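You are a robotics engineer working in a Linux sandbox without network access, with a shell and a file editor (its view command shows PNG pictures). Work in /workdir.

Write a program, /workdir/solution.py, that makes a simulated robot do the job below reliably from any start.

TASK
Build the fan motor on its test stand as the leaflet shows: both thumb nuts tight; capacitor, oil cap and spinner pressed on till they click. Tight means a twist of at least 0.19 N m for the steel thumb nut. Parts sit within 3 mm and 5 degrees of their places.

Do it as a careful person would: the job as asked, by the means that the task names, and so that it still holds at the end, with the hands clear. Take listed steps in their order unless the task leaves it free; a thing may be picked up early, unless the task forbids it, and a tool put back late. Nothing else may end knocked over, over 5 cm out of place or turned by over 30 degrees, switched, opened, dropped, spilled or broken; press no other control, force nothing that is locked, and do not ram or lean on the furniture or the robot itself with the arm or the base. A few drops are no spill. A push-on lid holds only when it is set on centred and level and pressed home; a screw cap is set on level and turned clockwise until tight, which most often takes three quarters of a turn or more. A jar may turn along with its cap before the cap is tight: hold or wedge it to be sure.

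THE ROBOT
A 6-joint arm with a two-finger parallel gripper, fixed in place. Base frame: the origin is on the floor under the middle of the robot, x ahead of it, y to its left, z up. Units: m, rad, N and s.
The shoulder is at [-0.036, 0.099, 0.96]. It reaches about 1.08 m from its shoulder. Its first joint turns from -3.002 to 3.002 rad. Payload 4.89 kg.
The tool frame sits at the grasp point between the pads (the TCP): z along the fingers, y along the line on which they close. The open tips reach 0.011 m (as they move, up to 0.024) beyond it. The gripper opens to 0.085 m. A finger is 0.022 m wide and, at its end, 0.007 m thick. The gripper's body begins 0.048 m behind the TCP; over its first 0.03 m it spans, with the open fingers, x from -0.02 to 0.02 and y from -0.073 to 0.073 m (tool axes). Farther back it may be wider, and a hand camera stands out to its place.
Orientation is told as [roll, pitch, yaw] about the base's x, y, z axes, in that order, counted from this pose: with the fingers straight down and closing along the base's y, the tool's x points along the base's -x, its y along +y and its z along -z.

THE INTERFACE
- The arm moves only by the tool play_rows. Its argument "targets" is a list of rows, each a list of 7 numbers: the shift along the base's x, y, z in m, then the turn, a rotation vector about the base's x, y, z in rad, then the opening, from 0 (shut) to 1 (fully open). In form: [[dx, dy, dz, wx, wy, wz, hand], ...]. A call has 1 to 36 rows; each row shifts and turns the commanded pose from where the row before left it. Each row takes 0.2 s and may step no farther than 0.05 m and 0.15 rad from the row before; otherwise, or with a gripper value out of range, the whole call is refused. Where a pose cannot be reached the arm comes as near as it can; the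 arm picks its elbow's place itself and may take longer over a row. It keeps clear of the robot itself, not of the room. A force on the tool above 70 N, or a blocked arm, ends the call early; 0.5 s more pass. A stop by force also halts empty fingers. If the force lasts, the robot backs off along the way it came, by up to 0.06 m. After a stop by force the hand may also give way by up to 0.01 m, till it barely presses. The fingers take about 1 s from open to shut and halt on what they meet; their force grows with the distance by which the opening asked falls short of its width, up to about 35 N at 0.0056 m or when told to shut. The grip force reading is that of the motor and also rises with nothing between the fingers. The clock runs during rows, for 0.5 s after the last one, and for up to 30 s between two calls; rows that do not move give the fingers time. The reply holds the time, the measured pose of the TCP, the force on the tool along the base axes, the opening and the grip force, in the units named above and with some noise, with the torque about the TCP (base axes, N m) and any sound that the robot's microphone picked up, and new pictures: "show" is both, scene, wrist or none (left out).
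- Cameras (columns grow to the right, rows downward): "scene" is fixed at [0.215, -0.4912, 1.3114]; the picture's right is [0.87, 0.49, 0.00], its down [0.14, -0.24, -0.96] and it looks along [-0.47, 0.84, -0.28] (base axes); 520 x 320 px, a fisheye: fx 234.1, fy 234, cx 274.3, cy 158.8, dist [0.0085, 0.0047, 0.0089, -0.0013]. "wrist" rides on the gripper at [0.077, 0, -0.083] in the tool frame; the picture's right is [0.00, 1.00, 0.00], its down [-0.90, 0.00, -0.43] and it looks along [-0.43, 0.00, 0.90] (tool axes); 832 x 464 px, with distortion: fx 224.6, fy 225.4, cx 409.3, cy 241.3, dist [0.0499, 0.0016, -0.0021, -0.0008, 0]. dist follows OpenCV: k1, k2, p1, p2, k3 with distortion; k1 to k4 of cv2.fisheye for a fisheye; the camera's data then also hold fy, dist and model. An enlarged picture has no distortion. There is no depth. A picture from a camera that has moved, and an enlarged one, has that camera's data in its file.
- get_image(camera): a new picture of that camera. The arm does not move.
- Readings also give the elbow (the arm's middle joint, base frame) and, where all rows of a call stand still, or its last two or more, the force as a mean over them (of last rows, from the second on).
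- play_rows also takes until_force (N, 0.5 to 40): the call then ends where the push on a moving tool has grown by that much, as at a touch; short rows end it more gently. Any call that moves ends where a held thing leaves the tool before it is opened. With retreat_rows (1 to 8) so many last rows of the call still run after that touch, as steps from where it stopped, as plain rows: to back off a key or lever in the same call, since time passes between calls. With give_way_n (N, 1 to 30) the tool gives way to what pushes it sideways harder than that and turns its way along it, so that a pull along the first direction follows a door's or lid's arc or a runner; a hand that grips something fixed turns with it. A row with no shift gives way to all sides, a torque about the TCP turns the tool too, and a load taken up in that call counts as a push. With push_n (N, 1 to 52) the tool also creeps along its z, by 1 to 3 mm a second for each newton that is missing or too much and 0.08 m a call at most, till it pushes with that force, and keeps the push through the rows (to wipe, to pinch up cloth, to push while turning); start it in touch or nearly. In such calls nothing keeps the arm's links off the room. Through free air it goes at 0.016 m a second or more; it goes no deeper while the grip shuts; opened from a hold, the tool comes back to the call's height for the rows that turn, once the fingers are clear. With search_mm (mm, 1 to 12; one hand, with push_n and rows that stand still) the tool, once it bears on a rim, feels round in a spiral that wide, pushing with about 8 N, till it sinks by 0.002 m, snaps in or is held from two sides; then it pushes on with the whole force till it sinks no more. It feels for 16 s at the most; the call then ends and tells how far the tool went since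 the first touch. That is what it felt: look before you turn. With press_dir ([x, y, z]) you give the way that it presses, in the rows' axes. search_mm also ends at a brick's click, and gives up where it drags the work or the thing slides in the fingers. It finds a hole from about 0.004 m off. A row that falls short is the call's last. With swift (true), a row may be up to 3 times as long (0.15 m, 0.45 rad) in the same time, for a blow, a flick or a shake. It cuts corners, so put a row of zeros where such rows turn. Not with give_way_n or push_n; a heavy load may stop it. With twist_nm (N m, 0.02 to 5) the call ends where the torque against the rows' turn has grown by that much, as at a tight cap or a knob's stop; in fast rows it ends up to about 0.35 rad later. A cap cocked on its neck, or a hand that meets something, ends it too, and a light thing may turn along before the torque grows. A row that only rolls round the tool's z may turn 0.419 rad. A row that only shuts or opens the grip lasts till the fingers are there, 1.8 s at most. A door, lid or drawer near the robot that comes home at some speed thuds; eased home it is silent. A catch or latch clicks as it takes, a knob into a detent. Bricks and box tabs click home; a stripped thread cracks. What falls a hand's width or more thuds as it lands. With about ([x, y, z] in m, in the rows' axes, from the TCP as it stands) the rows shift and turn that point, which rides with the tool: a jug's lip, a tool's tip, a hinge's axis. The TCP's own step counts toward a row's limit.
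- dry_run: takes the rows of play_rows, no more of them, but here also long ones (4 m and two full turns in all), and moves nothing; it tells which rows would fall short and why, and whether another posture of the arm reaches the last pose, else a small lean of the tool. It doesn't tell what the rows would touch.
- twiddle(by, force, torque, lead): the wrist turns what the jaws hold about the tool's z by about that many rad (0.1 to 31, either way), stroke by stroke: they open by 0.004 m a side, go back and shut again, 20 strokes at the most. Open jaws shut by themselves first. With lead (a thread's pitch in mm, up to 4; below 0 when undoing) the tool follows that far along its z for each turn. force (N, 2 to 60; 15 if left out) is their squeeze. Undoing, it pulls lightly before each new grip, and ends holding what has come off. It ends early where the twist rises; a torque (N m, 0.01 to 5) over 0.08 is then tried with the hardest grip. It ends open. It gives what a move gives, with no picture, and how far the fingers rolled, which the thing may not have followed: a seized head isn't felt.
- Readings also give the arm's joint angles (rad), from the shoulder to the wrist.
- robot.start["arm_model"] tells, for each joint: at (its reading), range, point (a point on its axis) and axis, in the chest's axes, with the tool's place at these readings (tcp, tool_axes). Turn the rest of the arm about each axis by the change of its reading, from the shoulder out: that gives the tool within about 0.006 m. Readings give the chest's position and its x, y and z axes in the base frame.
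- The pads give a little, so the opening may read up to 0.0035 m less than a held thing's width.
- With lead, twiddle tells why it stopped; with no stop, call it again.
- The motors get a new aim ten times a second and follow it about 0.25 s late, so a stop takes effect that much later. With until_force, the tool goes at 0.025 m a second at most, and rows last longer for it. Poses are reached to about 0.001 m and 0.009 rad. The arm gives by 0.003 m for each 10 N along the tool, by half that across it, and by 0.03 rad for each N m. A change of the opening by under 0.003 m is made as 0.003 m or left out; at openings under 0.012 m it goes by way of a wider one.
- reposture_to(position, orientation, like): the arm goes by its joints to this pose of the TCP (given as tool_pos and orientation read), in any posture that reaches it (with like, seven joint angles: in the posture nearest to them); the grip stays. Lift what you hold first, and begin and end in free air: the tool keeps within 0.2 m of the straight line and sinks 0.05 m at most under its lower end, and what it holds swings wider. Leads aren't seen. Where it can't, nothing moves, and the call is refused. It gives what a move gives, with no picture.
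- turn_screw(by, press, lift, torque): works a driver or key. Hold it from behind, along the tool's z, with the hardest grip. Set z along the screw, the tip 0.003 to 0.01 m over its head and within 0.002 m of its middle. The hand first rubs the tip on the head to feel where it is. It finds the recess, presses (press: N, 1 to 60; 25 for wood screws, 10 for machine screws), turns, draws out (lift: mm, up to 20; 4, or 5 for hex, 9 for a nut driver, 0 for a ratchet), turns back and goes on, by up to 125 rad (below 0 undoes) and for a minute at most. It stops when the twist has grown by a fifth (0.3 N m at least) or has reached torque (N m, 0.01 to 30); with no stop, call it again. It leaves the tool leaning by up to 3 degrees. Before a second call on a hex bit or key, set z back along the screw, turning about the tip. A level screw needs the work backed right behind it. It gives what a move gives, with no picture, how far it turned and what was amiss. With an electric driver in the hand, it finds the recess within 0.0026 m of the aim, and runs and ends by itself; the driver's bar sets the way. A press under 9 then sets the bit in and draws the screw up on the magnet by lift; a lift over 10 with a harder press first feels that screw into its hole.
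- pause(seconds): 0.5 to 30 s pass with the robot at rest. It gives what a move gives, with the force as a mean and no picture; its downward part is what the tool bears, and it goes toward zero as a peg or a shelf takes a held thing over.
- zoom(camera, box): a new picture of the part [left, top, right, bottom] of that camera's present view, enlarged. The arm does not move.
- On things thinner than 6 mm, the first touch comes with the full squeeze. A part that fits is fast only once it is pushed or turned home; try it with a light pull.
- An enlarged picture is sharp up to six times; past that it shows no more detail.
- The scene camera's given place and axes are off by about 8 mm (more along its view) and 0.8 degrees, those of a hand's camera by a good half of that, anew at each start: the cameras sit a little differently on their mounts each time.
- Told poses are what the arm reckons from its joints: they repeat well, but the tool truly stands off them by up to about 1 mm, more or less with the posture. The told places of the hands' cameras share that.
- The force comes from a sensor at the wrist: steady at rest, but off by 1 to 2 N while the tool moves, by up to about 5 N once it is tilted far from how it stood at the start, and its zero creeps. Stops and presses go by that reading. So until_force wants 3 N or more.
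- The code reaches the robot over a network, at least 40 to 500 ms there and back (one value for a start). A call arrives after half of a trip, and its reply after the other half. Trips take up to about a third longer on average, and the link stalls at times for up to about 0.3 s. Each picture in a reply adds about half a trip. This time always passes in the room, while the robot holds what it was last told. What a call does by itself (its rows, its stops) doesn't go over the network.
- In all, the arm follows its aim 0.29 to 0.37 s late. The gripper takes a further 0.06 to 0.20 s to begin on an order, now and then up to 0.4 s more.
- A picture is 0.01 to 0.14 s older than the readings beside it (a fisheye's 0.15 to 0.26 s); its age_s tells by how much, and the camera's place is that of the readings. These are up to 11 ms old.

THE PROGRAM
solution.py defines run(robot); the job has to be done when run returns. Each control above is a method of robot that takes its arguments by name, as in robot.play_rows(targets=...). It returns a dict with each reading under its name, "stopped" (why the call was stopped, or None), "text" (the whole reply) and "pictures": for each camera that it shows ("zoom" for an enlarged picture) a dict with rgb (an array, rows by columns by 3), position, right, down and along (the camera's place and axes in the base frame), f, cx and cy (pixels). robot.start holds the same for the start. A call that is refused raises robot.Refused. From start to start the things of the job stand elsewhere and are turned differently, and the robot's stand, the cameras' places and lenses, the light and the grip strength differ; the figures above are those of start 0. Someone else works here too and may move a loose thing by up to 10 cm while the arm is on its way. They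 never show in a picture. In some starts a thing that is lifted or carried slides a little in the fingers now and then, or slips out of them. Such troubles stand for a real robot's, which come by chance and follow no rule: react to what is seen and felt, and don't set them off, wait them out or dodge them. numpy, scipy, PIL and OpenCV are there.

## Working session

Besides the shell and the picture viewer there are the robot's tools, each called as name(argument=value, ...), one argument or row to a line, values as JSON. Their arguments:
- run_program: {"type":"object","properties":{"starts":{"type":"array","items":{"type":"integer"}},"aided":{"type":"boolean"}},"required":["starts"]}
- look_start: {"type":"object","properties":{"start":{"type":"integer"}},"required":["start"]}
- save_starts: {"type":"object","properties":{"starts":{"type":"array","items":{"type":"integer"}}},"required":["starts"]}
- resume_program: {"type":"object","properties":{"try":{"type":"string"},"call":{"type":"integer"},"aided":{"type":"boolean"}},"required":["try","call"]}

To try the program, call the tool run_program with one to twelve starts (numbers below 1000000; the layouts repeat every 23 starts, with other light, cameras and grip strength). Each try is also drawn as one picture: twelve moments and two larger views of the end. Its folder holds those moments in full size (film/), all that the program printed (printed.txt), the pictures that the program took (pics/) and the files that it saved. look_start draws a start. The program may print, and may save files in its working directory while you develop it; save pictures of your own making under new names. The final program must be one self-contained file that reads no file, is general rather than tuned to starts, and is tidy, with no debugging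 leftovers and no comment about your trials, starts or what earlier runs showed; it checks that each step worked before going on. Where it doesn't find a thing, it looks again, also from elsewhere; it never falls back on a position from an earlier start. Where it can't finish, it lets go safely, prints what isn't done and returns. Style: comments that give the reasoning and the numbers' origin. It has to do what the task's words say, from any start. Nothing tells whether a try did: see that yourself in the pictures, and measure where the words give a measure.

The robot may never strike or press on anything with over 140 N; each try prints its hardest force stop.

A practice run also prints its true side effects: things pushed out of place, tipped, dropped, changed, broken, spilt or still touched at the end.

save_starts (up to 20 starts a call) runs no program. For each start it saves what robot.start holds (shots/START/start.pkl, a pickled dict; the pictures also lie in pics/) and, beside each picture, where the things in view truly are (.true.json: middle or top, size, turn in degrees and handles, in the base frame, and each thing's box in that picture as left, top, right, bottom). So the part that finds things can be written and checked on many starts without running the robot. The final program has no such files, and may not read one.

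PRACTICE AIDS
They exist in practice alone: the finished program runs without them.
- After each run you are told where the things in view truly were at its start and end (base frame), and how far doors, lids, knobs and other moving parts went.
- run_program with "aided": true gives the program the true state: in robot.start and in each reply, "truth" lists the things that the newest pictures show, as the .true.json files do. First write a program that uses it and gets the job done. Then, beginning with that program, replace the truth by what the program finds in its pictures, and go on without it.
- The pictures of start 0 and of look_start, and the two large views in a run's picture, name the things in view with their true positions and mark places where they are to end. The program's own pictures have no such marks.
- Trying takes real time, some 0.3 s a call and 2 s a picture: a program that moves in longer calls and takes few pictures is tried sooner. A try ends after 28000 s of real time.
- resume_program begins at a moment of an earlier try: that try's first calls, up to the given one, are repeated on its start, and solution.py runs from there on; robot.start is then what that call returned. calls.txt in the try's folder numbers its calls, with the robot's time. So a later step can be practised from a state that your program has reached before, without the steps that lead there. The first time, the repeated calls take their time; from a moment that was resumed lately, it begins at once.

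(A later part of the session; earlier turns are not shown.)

```bash
cd /workdir; for r in 028_start37 028_start39 028_start41 028_start43 026_start32 026_start34 026_start35 026_start36; do echo == $r; ./tr.sh $r 0 | grep -E "seat|screw|raised|press|take c(1[0-9]|[2-9][0-9]|[89])\." | grep -vE "seat [a-z ]* -?[01]\.[0-9] s0\.([6-9]|5[5-9])|slipped" | cut -c1-170; done
```

```text
== 028_start37
 #113 take raised Mishap('capacitor: the fingers met something')
 #127 take raised Mishap('capacitor: the fingers met something')
 #141 take c9.1 w26.0/25.7 ff37 phi104 pick15 place15 goal [87.85 -492.29 12.97] tilt90.0 yaw36.8 last look s0.72
 #231 take c8.6 w18.0/16.7 ff12 phi25 pick25 place25 goal [36. 0. 13.5] tilt0.0 yaw90.0 last look s0.91
 #487 take c8.9 w37.2/38.3 ff37 phi76 pick19 place15 goal [55.3 -514.76 18.48] tilt90.0 yaw-176.8 last look s0.56
 #565 seat spacer None s0.83 [-5.99 5.49 162.11] tilt0.2 yaw159.0 |[132.2 -26.9 -161.4] tilt 90 (est 0)
 #596 take c9.5 w11.0/10.8 ff37 phi90 pick8 place0 goal [100.16 -483.86 6.88] tilt90.0 yaw124.5 last look s0.90
 #619 take c13.0 w14.2/12.7 ff36 phi48 pick42 place48 goal [0. -0. 84.5] tilt0.0 yaw105.0 last look s0.82
 #719 seat thumb nut 5.5 s0.82 [-35.96 0.21 96.48] tilt0.2 yaw-180.0 |[0.6 -0.3 0.2] tilt 0 (est 0)
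 #836 screw True twists 5 2 3 4 0 2 2 2 0 2 3 0 2 2 1 4 2 1 0 2 6 3 3 12 8 21 21 34
 #911 seat thumb nut 5.7 s0.79 [36.24 0.03 96.71] tilt0.3 yaw180.0 |[0.1 -0.1 0.] tilt 0 (est 0)
 #1028 screw True twists 1 3 3 0 3 2 10 3 5 2 4 4 1 2 -3 3 0 0 4 1 1 3 7 2 -1 3 38 39
== 028_start39
 #80 take c9.5 w40.0/40.0 ff30 phi90 pick33 place0 goal [-149.6 -539.28 12.98] tilt90.0 yaw61.5 last look s0.61
 #119 take c8.4 w26.0/25.5 ff31 phi61 pick30 place62 goal [64. -40. 13.5] tilt0.0 yaw-105.0 last look s0.69
 #221 take c15.0 w18.0/16.1 ff6 phi62 pick28 place62 goal [36. 0. 29.5] tilt0.0 yaw120.0 last look s0.70
 #439 take c11.4 w7.6/8.0 ff31 phi119 pick27 place30 goal [-109.19 -512.74 18.45] tilt90.0 yaw138.6 last look s0.47
 #481 seat rotor 0.3 s0.53 [-0.41 -0.35 29.82] tilt0.4 yaw-46.8 |[-0.1 0. 0.2] tilt 0 (est 0)
 #532 take c8.9 w14.2/12.9 ff31 phi90 pick2 place0 goal [-162.8 -532.34 6.83] tilt90.0 yaw-41.0 last look s0.85
 #554 take c13.2 w14.2/12.9 ff31 phi48 pick42 place48 goal [0. -0. 84.5] tilt0.0 yaw-90.0 last look s0.82
 #612 seat silver bracket None s0.73 [-3.27 36.13 162.13] tilt1.9 yaw11.4 |[-25.9 18. -153.6] tilt 12 (est 2) cpu15
 #645 take c10.1 w24.0/23.9 ff31 phi31 pick29 place32 goal [-167.09 -529.88 -0.02] tilt0.0 yaw-121.7 last look s0.84
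 #720 seat thumb nut 5.5 s0.80 [-36.26 -0.09 96.54] tilt0.6 yaw0.0 |[-0.5 0.2 -0.1] tilt 0 (est 1)
 #853 screw True twists 1 -3 1 3 3 2 1 2 0 5 1 -2 2 3 3 -1 6 0 -3 0 -1 1 1 9 3 8 17 18 6 17 26 26
 #891 seat thumb nut 5.1 s0.73 [36.3 0.09 96.05] tilt0.3 yaw0.0 |[-0.5 -0.3 0.4] tilt 0 (est 0)
 #1052 screw True twists 4 1 3 1 0 3 0 1 1 3 1 0 2 0 1 2 0 2 0 -2 2 -1 2 3 2 3 0 1 2 2 3 1 0 0 2 8 14 21 25
 #1105 take raised Mishap('the bearing is not where it was')
== 028_start41
 #86 take c9.7 w26.0/25.7 ff27 phi104 pick17 place15 goal [534.49 162.42 12.89] tilt90.0 yaw-151.0 last look s0.67
 #123 take c10.4 w26.0/25.9 ff28 phi105 pick15 place15 goal [520.17 157.12 12.89] tilt90.0 yaw29.0 last look s0.71
 #220 take c8.3 w18.0/17.3 ff11 phi25 pick25 place25 goal [36. -0. 13.5] tilt0.0 yaw90.0 last look s0.87
 #565 seat stator -0.4 s0.54 [-0.29 0.12 44.59] tilt0.5 yaw0.6 |[-0.1 -0.8 1.3] tilt 0 (est 0)
 #633 seat rotor -0.8 s0.49 [0.16 -0.43 28.7] tilt0.5 yaw74.6 |[-0.1 -0.7 2.2] tilt 0 (est 1)
 #670 seat spacer None s0.91 [-0.45 0.3 161.73] tilt0.1 yaw119.9 |[-8.4 -143. -160.3] tilt 90 (est 0)
 #704 take c14.2 w14.2/13.2 ff28 phi49 pick42 place48 goal [0. 0. 84.5] tilt0.0 yaw120.0 last look s0.90
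 #864 seat thumb nut 5.3 s0.70 [-36.03 0.1 96.29] tilt0.7 yaw180.0 |[-0. -1.1 1.1] tilt 0 (est 1)
 #989 screw True twists 0 0 -1 1 0 3 3 -1 2 2 1 -1 1 -2 1 1 0 5 -1 2 1 -3 4 6 20 16 5 15 24 27
 #1135 seek raised Trouble('no thumb nut was found')
 #1135 fit raised Trouble('no thumb nut was found')
== 028_start43
 #116 take c8.1 w18.0/16.8 ff9 phi25 pick25 place25 goal [-36. -0. 13.5] tilt0.0 yaw150.0 last look s0.86
 #137 seat rubber mount None s0.90 [-16.57 -28.87 130.79] tilt6.8 yaw169.2 |[-0. 1. -116.5] tilt 180 (est 7)
 #205 take c8.9 w18.0/16.8 ff9 phi0 pick0 place0 goal [36. 0. 29.5] tilt0.0 yaw180.0 last look s0.89
 #264 seat rubber mount 5.4 s0.72 [36.2 -0.17 18.89] tilt2.9 yaw179.9 |[-0.6 0.4 0.3] tilt 4 (est 3)
 #270 press
 #277 seat rubber mount 5.6 s0.70 [36.61 0.17 19.1] tilt4.5 yaw179.9 |[-0.6 -0.2 0.1] tilt 5 (est 5)
 #293 take c11.4 w18.0/18.0 ff11 phi31 pick27 place32 goal [36. 0. 29.5] tilt0.0 yaw150.0 last look s0.77
 #314 seat rubber mount 5.9 s0.77 [36.04 -0.19 19.45] tilt2.2 yaw149.9 |[0.2 0.5 0.8] tilt 3 (est 2)
 #320 press
 #327 seat rubber mount 5.3 s0.73 [36.56 -0.11 18.75] tilt4.6 yaw149.9 |[-0.5 -0.2 0.5] tilt 5 (est 5)
 #386 seat rubber mount 5.4 s0.77 [36. 0.28 18.9] tilt2.6 yaw180.0 |[0.2 0.6 0.3] tilt 4 (est 3)
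 #392 press
 #398 seat rubber mount 4.1 s0.77 [36.36 0.11 17.6] tilt3.8 yaw180.0 |[-0.6 -0.3 0.6] tilt 5 (est 4)
 #414 take c11.6 w18.0/17.6 ff12 phi20 pick23 place18 goal [36. -0. 17.5] tilt0.0 yaw180.0 last look s0.85
 #737 take c8.8 w37.2/38.8 ff31 phi91 pick5 place0 goal [28. 582.33 18.49] tilt90.0 yaw83.0 last look s0.39
 #801 seat rotor 0.2 s0.49 [0.46 -0.5 29.66] tilt0.4 yaw138.4 |[0.1 0.4 0.6] tilt 0 (est 0)
 #946 take c8.3 w24.0/24.0 ff31 phi19 pick36 place18 goal [0. 0. 69.5] tilt0.0 yaw180.0 last look s0.47
 #986 insert raised ValueError('matmul: Input operand 1 does not have enough dimensions (has 0, gufunc core with signature (n?,k),(k,m?)->(n?,m?) requires 1)')
 #986 fit raised ValueError('matmul: Input operand 1 does not have enough dimensions (has 0, gufunc core with signature (n?,k),(k,m?)->(n?,m?) requires 1)')
== 026_start32
 #360 seat rotor -0.6 s0.51 [0.21 -0.62 28.85] tilt0.3 yaw45.1 |[0.6 -0.5 0.6] tilt 0 (est 0)
 #459 seat thumb nut 6.1 s0.75 [-35.76 -0.35 97.12] tilt0.6 yaw-180.0 |[1. -0. -1.2] tilt 0 (est 1)
 #568 screw True twists 2 -2 3 1 4 2 2 3 2 -1 2 2 2 2 3 2 0 3 3 1 3 2 2 8 24 23
 #590 take c8.2 w25.0/24.0 ff25 phi91 pick1 place0 goal [494.18 -97.99 12.32] tilt90.0 yaw-124.4 last look s0.64
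 #630 seat thumb nut 5.6 s0.77 [36.03 -0.11 96.59] tilt0.6 yaw15.0 |[0.1 0. -0.6] tilt 0 (est 1)
 #715 screw True twists -1 4 4 2 -2 1 4 3 3 3 5 6 -3 1 5 -3 2 8 23 25
 #736 take c8.2 w15.6/15.1 ff25 phi6 pick6 place6 goal [-0. 0. 91.] tilt0.0 yaw30.0 last look s0.86
== 026_start34
 #75 take c8.2 w40.0/40.0 ff28 phi90 pick36 place0 goal [146.8 33.46 12.91] tilt90.0 yaw-80.1 last look s0.60
 #342 take c12.2 w37.2/38.9 ff28 phi106 pick17 place15 goal [107.36 26.55 18.34] tilt90.0 yaw171.3 last look s0.46
 #384 seat rotor 0.5 s0.47 [-1. -0.83 30.05] tilt0.4 yaw145.2 |[0. -0. -0.6] tilt 0 (est 0)
 #491 seat thumb nut 5.6 s0.81 [-36.06 0.47 96.6] tilt0.5 yaw179.9 |[-0.5 -0.7 -0.6] tilt 0 (est 0)
 #656 screw True twists 1 3 2 0 3 4 3 3 4 3 2 1 3 1 2 5 2 3 2 2 4 3 2 3 2 3 3 3 3 3 2 1 2 3 3 7 13 20 24 22
 #694 seat thumb nut 5.5 s0.86 [36.09 0.24 96.51] tilt0.6 yaw-180.0 |[-0. -0.7 -0.5] tilt 0 (est 1)
 #799 screw True twists 0 1 0 5 3 2 1 4 0 0 5 -2 0 1 2 -14 2 6 10 13 28 17 8 12 24
== 026_start35
 #169 take raised Mishap('the rubber mount is not where it was')
 #201 take c8.5 w18.0/16.3 ff11 phi6 pick6 place6 goal [36. -0. 29.5] tilt0.0 yaw-0.0 last look s0.89
 #385 take c9.4 w37.2/38.4 ff44 phi106 pick13 place15 goal [120.69 -510.53 18.46] tilt90.0 yaw-21.5 last look s0.50
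 #431 seat rotor -0.1 s0.48 [0.41 0.1 29.35] tilt0.3 yaw-32.2 |[0.3 -0.3 0.7] tilt 0 (est 0)
 #445 take c11.5 w14.2/13.2 ff44 phi90 pick6 place0 goal [71.57 -489.4 6.85] tilt90.0 yaw-23.1 last look s0.88
 #467 take c12.5 w14.2/12.7 ff44 phi48 pick42 place48 goal [0. 0. 84.5] tilt0.0 yaw60.0 last look s0.84
 #557 seat thumb nut 5.8 s0.70 [-36.04 -0.59 96.83] tilt1.2 yaw0.0 |[-0. -0.3 -0.3] tilt 0 (est 1)
 #670 screw True twists 2 2 3 1 4 5 2 2 2 2 3 3 2 5 2 3 4 2 -1 2 1 4 3 9 15 22 21
 #705 seat thumb nut 5.3 s0.83 [36.2 0.12 96.33] tilt0.7 yaw0.0 |[-0.1 0.1 0.2] tilt 0 (est 1)
 #818 screw True twists 5 4 2 3 1 1 3 4 3 1 4 1 3 2 1 3 2 3 4 2 2 2 0 7 18 36 38
== 026_start36
 #140 take c9.8 w26.0/25.6 ff40 phi105 pick3 place15 goal [234.07 -480.07 13.01] tilt90.0 yaw-161.9 last look s0.75
 #476 seat rotor 0.5 s0.54 [-0.39 0.15 30.04] tilt0.4 yaw146.2 |[1. 0.4 0.3] tilt 0 (est 0)
 #580 seat thumb nut 5.5 s0.81 [-35.95 0.43 96.53] tilt0.2 yaw-180.0 |[0.7 0.9 0.3] tilt 0 (est 0)
 #689 screw True twists 1 0 1 2 2 3 3 2 2 4 0 2 0 5 2 1 3 1 -1 2 6 3 4 6 36 34
 #728 seat thumb nut 5.6 s0.76 [35.98 0. 96.59] tilt0.5 yaw180.0 |[0.6 0.7 0.2] tilt 0 (est 0)
 #821 screw True twists 2 2 7 2 3 0 4 3 0 2 3 2 2 -3 0 -6 -3 1 3 16 35 23
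 #842 take c9.2 w15.6/15.1 ff40 phi90 pick4 place0 goal [229.28 -465.2 7.88] tilt90.0 yaw-1.6 last look s0.82
 #863 take c8.1 w14.0/14.1 ff40 phi90 pick5 place0 goal [229.26 -465.18 7.88] tilt90.0 yaw140.1 last look s0.92
 #928 take c8.2 w14.0/14.1 ff40 phi90 pick6 place0 goal [229.26 -465.18 7.88] tilt90.0 yaw140.1 last look s0.88
```

```bash
cd /workdir && ls && wc -l src/*
```

```text
build.sh
dev
pics
runs
shots
solution.py
src
start0
tab.py
tr.sh
trace.txt
    22 src/00_head.py
    74 src/10_geom.py
   155 src/20_arm.py
   179 src/30_camera.py
   286 src/40_shape.py
   113 src/50_parts.py
   340 src/55_find.py
   334 src/60_room.py
    42 src/70_steps.py
   266 src/80_workplace.py
   148 src/85_carry.py
   297 src/90_build.py
  2256 total
```

```bash
cd /workdir && cat src/90_build.py
```

```text
# ------------------------------------------------------------------- building

DOWN = [0.0, 0.0, -1.0]
TIGHT = 0.21    # N m: the 0.19 asked for, and the noise of the wrist's sensor


class Builder:
    """Fits the parts, one step at a time."""

    def __init__(self, robot):
        self.work = Workplace(robot)
        self.arm, self.carrier = self.work.arm, Carrier(self.work)

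    def feel(self, rest):
        """Rubs the part round a spiral with a push of 4 N, till it sinks or is held from the side;
        tells whether it did. rest is the force that the wrist reads in free air."""
        arm, start = self.arm, self.arm.tool[:3, 3]
        # Steps and turns are 0.5 mm apart, the play of the closest fits, out to 3 mm.
        sweep = np.sqrt(4 * np.pi * np.arange(111))
        steps = np.diff(0.5 * MM * sweep[:, None] / (2 * np.pi) * heading(sweep), axis=0)
        for lot in np.split(steps, 22):
            # The robot's push goes by the wrist's reading, from which it takes off the part's weight.
            arm.play([arm.row(step) for step in lot], push_n=float(4 + max(rest[2], -0.5)), press_dir=DOWN)
            self.carrier.check()
            if start[2] - arm.tool[2, 3] > 1.2 * MM or np.linalg.norm((arm.force - rest)[:2]) > 5:
                return True
        return False

    def sink(self, goal, height, rest):
        """Lowers the part to a height above its goal, feeling for the way where it meets a rim.
        Tells whether it got there."""
        def left():
            return (self.carrier.part - goal)[2, 3] - height

        arm, searches = self.arm, 0
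        while left() > 2.5 * MM:
            before = left()
            aside = (arm.force - rest) * [1, 1, 0]
            if np.linalg.norm(aside) > 2.5:
                arm.play([arm.row(aside / STIFFNESS)])
            arm.lower(before + 1 * MM, 3.5)
            self.carrier.check()
            if before - left() < 1 * MM:
                searches += 1
                if searches > 4 or not self.feel(rest):
                    return False
        return True

    def beside(self, kind, home):
        """How far beside a place the top of the uppermost fitted part of a kind was seen:
        the play of all the fits below it adds up to a millimetre and more."""
        tops = [at(thing.pose, kind.shape.height * UP) for thing in self.work.things
                if thing.fitted and thing.kind is kind]
        return (max(tops, key=lambda top: top[2]) - home[:3, 3]) * [1, 1, 0] if tops else np.zeros(3)

    def insert(self, step, goal):
        """Threads the part on and lets go of it."""
        arm, work, carrier = self.arm, self.work, self.carrier
        home = work.stand.pose @ step.place
        entry = step.rise - (goal - home)[2, 3]
        above = pose(p=self.beside(ROTOR if step.on_shaft else step.guide, home) + entry * UP) @ goal
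        goal = pose(p=self.beside(step.guide, home)) @ goal
        if not carrier.bring(shift(z=0.012) @ above):
            raise Mishap(f"{step.kind.name}: it cannot be made out between the fingers")
        carrier.thing.pose = carrier.part
        T, support = work.fit_stand([work.snap(at(work.stand.pose, 0.03 * UP), 0.11)])
        if support < 0.35 * STAND.clear or np.linalg.norm((T - work.stand.pose)[:3, 3]) > 2 * MM:
            carrier.put_away()
            work.inspect()
            raise Mishap("the test stand is not where it was")
        # The joints stick by up to 0.5 mm; the second approach takes out what the first leaves.
        for clearance in (0.008, 0.004):
            carrier.carry([shift(z=clearance) @ above @ inv(carrier.held)], 0.002, until_force=4)
        # A catch begins to resist up to 3 mm above home.
        rest, floor = arm.force, 3 * MM * step.clicks
        if not self.sink(goal, max(entry - 0.012, floor), rest) and (carrier.part - above)[2, 3] > -3 * MM:
            arm.nudge(0.012 * UP)
            raise Mishap(f"{step.kind.name}: it does not go on")
        if np.linalg.norm((goal - above)[:2, 3]) > 0.4 * MM:
            # Once it is over the end of the shaft, the part draws the shaft upright.
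            arm.nudge((goal - carrier.part)[:3, 3] * [1, 1, 0])
        if self.sink(goal, floor, rest):
            if step.clicks:
                self.push_home((carrier.part - goal)[2, 3], (12, 30))
            else:
                arm.lower(max((carrier.part - goal)[2, 3] + 1 * MM, 0.5 * MM), 3.5)
        carrier.let_go()

    def push_home(self, depth, forces):
        """Pushes down ever harder until something clicks."""
        arm, clicks, floor = self.arm, self.arm.clicks, self.arm.tool[2, 3] - depth
        for force in forces:
            if arm.clicks == clicks:
                arm.lower(max(arm.tool[2, 3] - floor, 0) + force / STIFFNESS + 2 * MM, force)

    def press(self, thing, height, forces):
        """Presses a part down by a height with the finger tips, 12 mm apart: astride stud or shaft."""
        arm, work = self.arm, self.work
        # A leaning hand presses with the lower edge of its tips, 11 mm from their middle.
        tips = [pose(turn([0, np.pi + lean, 0])) @ shift(11 * MM * np.sign(lean), 0, -tip_reach(0))
                for lean in np.arange(-40, 41, 10) * DEG]
        tops = thing.pose @ spin(np.arange(24) * 15 * DEG) @ shift(z=thing.kind.shape.height)
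        poses = (tops[:, None] @ np.array(tips)).reshape(-1, 4, 4)
        # Room is judged with the fingers a little wider, as they need no margin toward the shaft.
        cost = work.terrain(thing).rate(shift(z=-height) @ poses, hand_of(16, 16).lots, height + 0.02)
        if np.isfinite(cost).any():
            work.travel(shift(z=0.01) @ poses[cost.argmin()], 12 * MM)
            arm.lower(0.012, 3.5)
            self.push_home(height, forces)
            arm.nudge(0.02 * UP)

    def stroke(self, nut, home):
        """The tool poses of the best clockwise stroke that shaft, stack and reach leave room for.

        The nut's rim has twelve flats and closing pads turn it to the nearest, so a stroke is
        a whole number of flats, in four rows each.
        """
        grasps, costs = (v[:480] for v in NUT_GRIP.grasps)
        poses = home @ spin(-np.arange(48) * 7.5 * DEG)[:, None] @ grasps
        rates = self.work.terrain(nut).rate(poses, NUT_GRIP.hand.lots, 0.02) + costs
        strokes = []
        for count in (5, 9, 13, 17):
            worst = np.max([np.roll(rates, -k, 0) for k in range(count)], 0) + 40 / count
            first, k = np.unravel_index(worst.argmin(), worst.shape)
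            strokes.append((worst[first, k], np.roll(poses[:, k], -first, 0)[:count]))
        cost, poses = min(strokes, key=lambda stroke: stroke[0])
        if not np.isfinite(cost):
            raise Trouble("there is no room to turn the thumb nut")
        return poses

    def screw(self, nut, step, height):
        """Runs a nut down from a height; tells whether it has twice borne the twist asked for.

        The wrist's zero shifts by 0.1 N m as a leaning hand swings round, so the twist is read at
        rest: as what the torque falls by when the fingers open at the end of a stroke.
        """
        arm, home = self.arm, self.work.stand.pose @ step.place
        poses, stiff, proofs = self.stroke(nut, home), 0, 0
        self.work.travel(shift(z=0.025) @ poses[0], NUT_GRIP.opening)
        arm.follow(poses[0], step=0.004, until_force=6)
        # The thread's pitch is 1 mm; three turns more leave room for strokes that slip.
        for _ in range(int((height / MM + 3) * 48 / (len(poses) - 1))):
            free = arm.force
            arm.grip(NUT_GRIP.shut)
            pull = arm.force - free
            if abs(arm.width - NUT_GRIP.width) > 3 * MM:
                break
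            # On a tight nut the pads slip over the rim's corners, which limits the twist. It peaks
            # once for each flat, so from then on the strokes end at changing places.
            stroke = poses[:len(poses) - stiff % 4]
            went = arm.play(arm.rows(stroke[1:], stroke[0]))
            loaded = arm.load(home[:3, 3])
            arm.grip(NUT_GRIP.opening)
            force, torque = loaded - arm.load(home[:3, 3])
            if torque[2] >= TIGHT:
                proofs += 1
            elif stiff or proofs or torque[2] > TIGHT / 3:
                stiff += 1
            if proofs == 2 or not went:
                break
            # The stud's pull on the shut fingers tells which way the stroke is off centre.
            poses = pose(p=0.4 * (pull + force) * [1, 1, 0] / STIFFNESS) @ poses
            arm.play(arm.rows(poses[len(stroke) - 2::-1], stroke[-1]) + [arm.row()])
        arm.grip(NUT_GRIP.opening)
        arm.nudge(0.025 * UP)
        return proofs == 2

    def seat(self, thing, step):
        """Looks at the motor. Tells how far above its place a part sits, or None if it is
        beside the place, askew or not to be seen."""
        kind, work = thing.kind, self.work
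        views = work.inspect(step.place[2, 3])
        homes = work.stand.pose @ step.place @ (spin(np.arange(24) * 15 * DEG) if kind is FAN else likenesses(kind))
        home = min(homes, key=lambda T: angle(T[:3, 0], thing.pose[:3, 0]))
        hiding = screens(home[:3, 3], 0.06, work.others(thing))

        def on_axis(views):
            starts = home @ pose(p=np.outer(np.arange(0, step.turns + 4 * MM, 3 * MM), UP))
            fits = [work.fit_rotor(views, thing)] if kind is ROTOR else [Thing(kind, *fit_edges(
                kind.shape, T, views, 3 * MM, play_of(kind.shape, T, T[:3, 3], 2 * MM * np.eye(3), 2 * DEG * np.eye(3)),
                hiding)) for T in starts]
            return max(fits, key=lambda fit: fit.support)

        best = on_axis(views)
        if best.support < 0.8 * kind.clear:
            views = work.look(at(home, kind.core + step.rise / 3 * UP), kind.shape.radius + 0.015 + step.rise / 2,
                              0.22, 3, thing)
            best, search = on_axis(views), work.quest(views, kind, thing)
            for height in np.arange(0, step.rise + 0.01, 0.01):
                rival = search.match(kind, at(home, kind.core + height * UP), [(0, 45 * DEG)], views)
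                if rival and rival.support > max(best.support + 0.05, 0.7 * kind.clear):
                    best = rival
        if best.support < 0.55 * kind.clear:
            return None
        thing.pose, thing.support = best.pose, best.support
        off = inv(home) @ best.pose
        askew = max(angle(off[:3, 2], UP), np.arcsin(abs(off[1, 0])) if kind.folds == 2 else 0)
        return off[2, 3] if np.hypot(*off[:2, 3]) < 3.5 * MM and askew < 6 * DEG else None

    def finish(self, thing, step, clicks):
        """Screws or presses home a part that lies at its place, and checks it. Tells whether it
        is home; if not, it has to be taken anew. clicks is their count before the step."""
        fast = False
        for tries in range(4):
            height = self.seat(thing, step)
            fast = fast or step.clicks and self.arm.clicks > clicks
            if height is None or height > step.turns + 0.02:
                break
            # Heights are seen to about 1 mm.
            if abs(height) < 2 * MM and (fast or not (step.turns or step.clicks)):
                return True
            if tries == 3 and abs(height) < 1.2 * MM:
                print(f"the {step.kind.name} is at its place, but nothing has shown that it is fast")
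                return True
            if step.turns and tries < 3:
                fast = self.screw(thing, step, max(height, 0))
            elif step.clicks and tries < 3:
                self.press(thing, max(height, 0), (12, 30, 40))
            elif not step.kind.folds and tries == 0:
                self.press(thing, max(height, 0), (6,))
            else:
                break
        if fast:
            raise Trouble(f"the {step.kind.name} is fast, but not seen at its place")
        return False

    def planned(self, thing, step, shunned=()):
        work = self.work
        return plan(work.terrain(thing), thing, step.goals(work.stand.pose), step.rise - step.turns + 0.008, shunned)

    def choose(self, step):
        """The loose part that is easiest to fit in a step."""
        def effort(thing):
            move, arrives = self.planned(thing, step)
            return move.cost + 10 * (not arrives) if move else np.inf

        loose = self.work.loose(step.kind) or [self.work.seek(step.kind)]
        return min(loose, key=effort) if len(loose) > 1 else loose[0]

    def convey(self, thing, step, shunned):
        """Takes a part to its place, or to a stopover on the way. A grasp that fails is shunned."""
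        move, arrives = self.planned(thing, step, shunned)
        if move is None:
            raise Trouble(f"the {step.kind.name} cannot be gripped where it lies")
        tilt, thing.relaid = thing.tilt, False
        try:
            self.carrier.take(thing, move)
            if arrives:
                self.insert(step, move.goal)
            else:
                self.carrier.set_down(move.goal)
                thing.relaid = thing.tilt > max(tilt - 20 * DEG, 50 * DEG)
        except Mishap:
            shunned.append(move.pick)
            raise

    def fit(self, step):
        """Does one step. Every round starts from what is seen, so it also mends what went wrong
        in the round before; even a part that slipped out may have fallen into its place."""
        thing, shunned, clicks = self.choose(step), [], self.arm.clicks
        for _ in range(10):
            try:
                self.carrier.put_away()
                place = at(self.work.stand.pose, step.place[:3, 3])
                if np.linalg.norm((thing.centre - place)[:2]) < 0.05 and self.finish(thing, step, clicks):
                    thing.fitted = True
                    return
                thing = self.work.track(thing)
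                self.convey(thing, step, shunned)
            except Mishap as mishap:
                print(f"{mishap}; trying again")
        raise Trouble(f"the {step.kind.name} could not be fitted")

    def withdraw(self):
        """Puts down what the hand holds and takes it well clear of the work."""
        for _ in range(3):
            with suppress(Mishap):
                self.carrier.put_away()
                azimuth = self.arm.kin.azimuth(self.work.stand.centre)
                self.work.travel(pose(tool_axes(azimuth), self.work.spot(0.55, azimuth) + 0.3 * UP))
                return


def run(robot):
    builder, done = Builder(robot), 0
    try:
        builder.work.survey()
        builder.work.take_stock()
        builder.work.inspect()
        for step in STEPS:
            builder.fit(step)
            done += 1
            print(f"{step.kind.name} fitted")
    except (Trouble, Mishap, robot.Refused) as trouble:
        print(f"stopped: {trouble}. Not done: " + ", ".join(step.kind.name for step in STEPS[done:]))
    if builder.work.ground:
        builder.withdraw()
```

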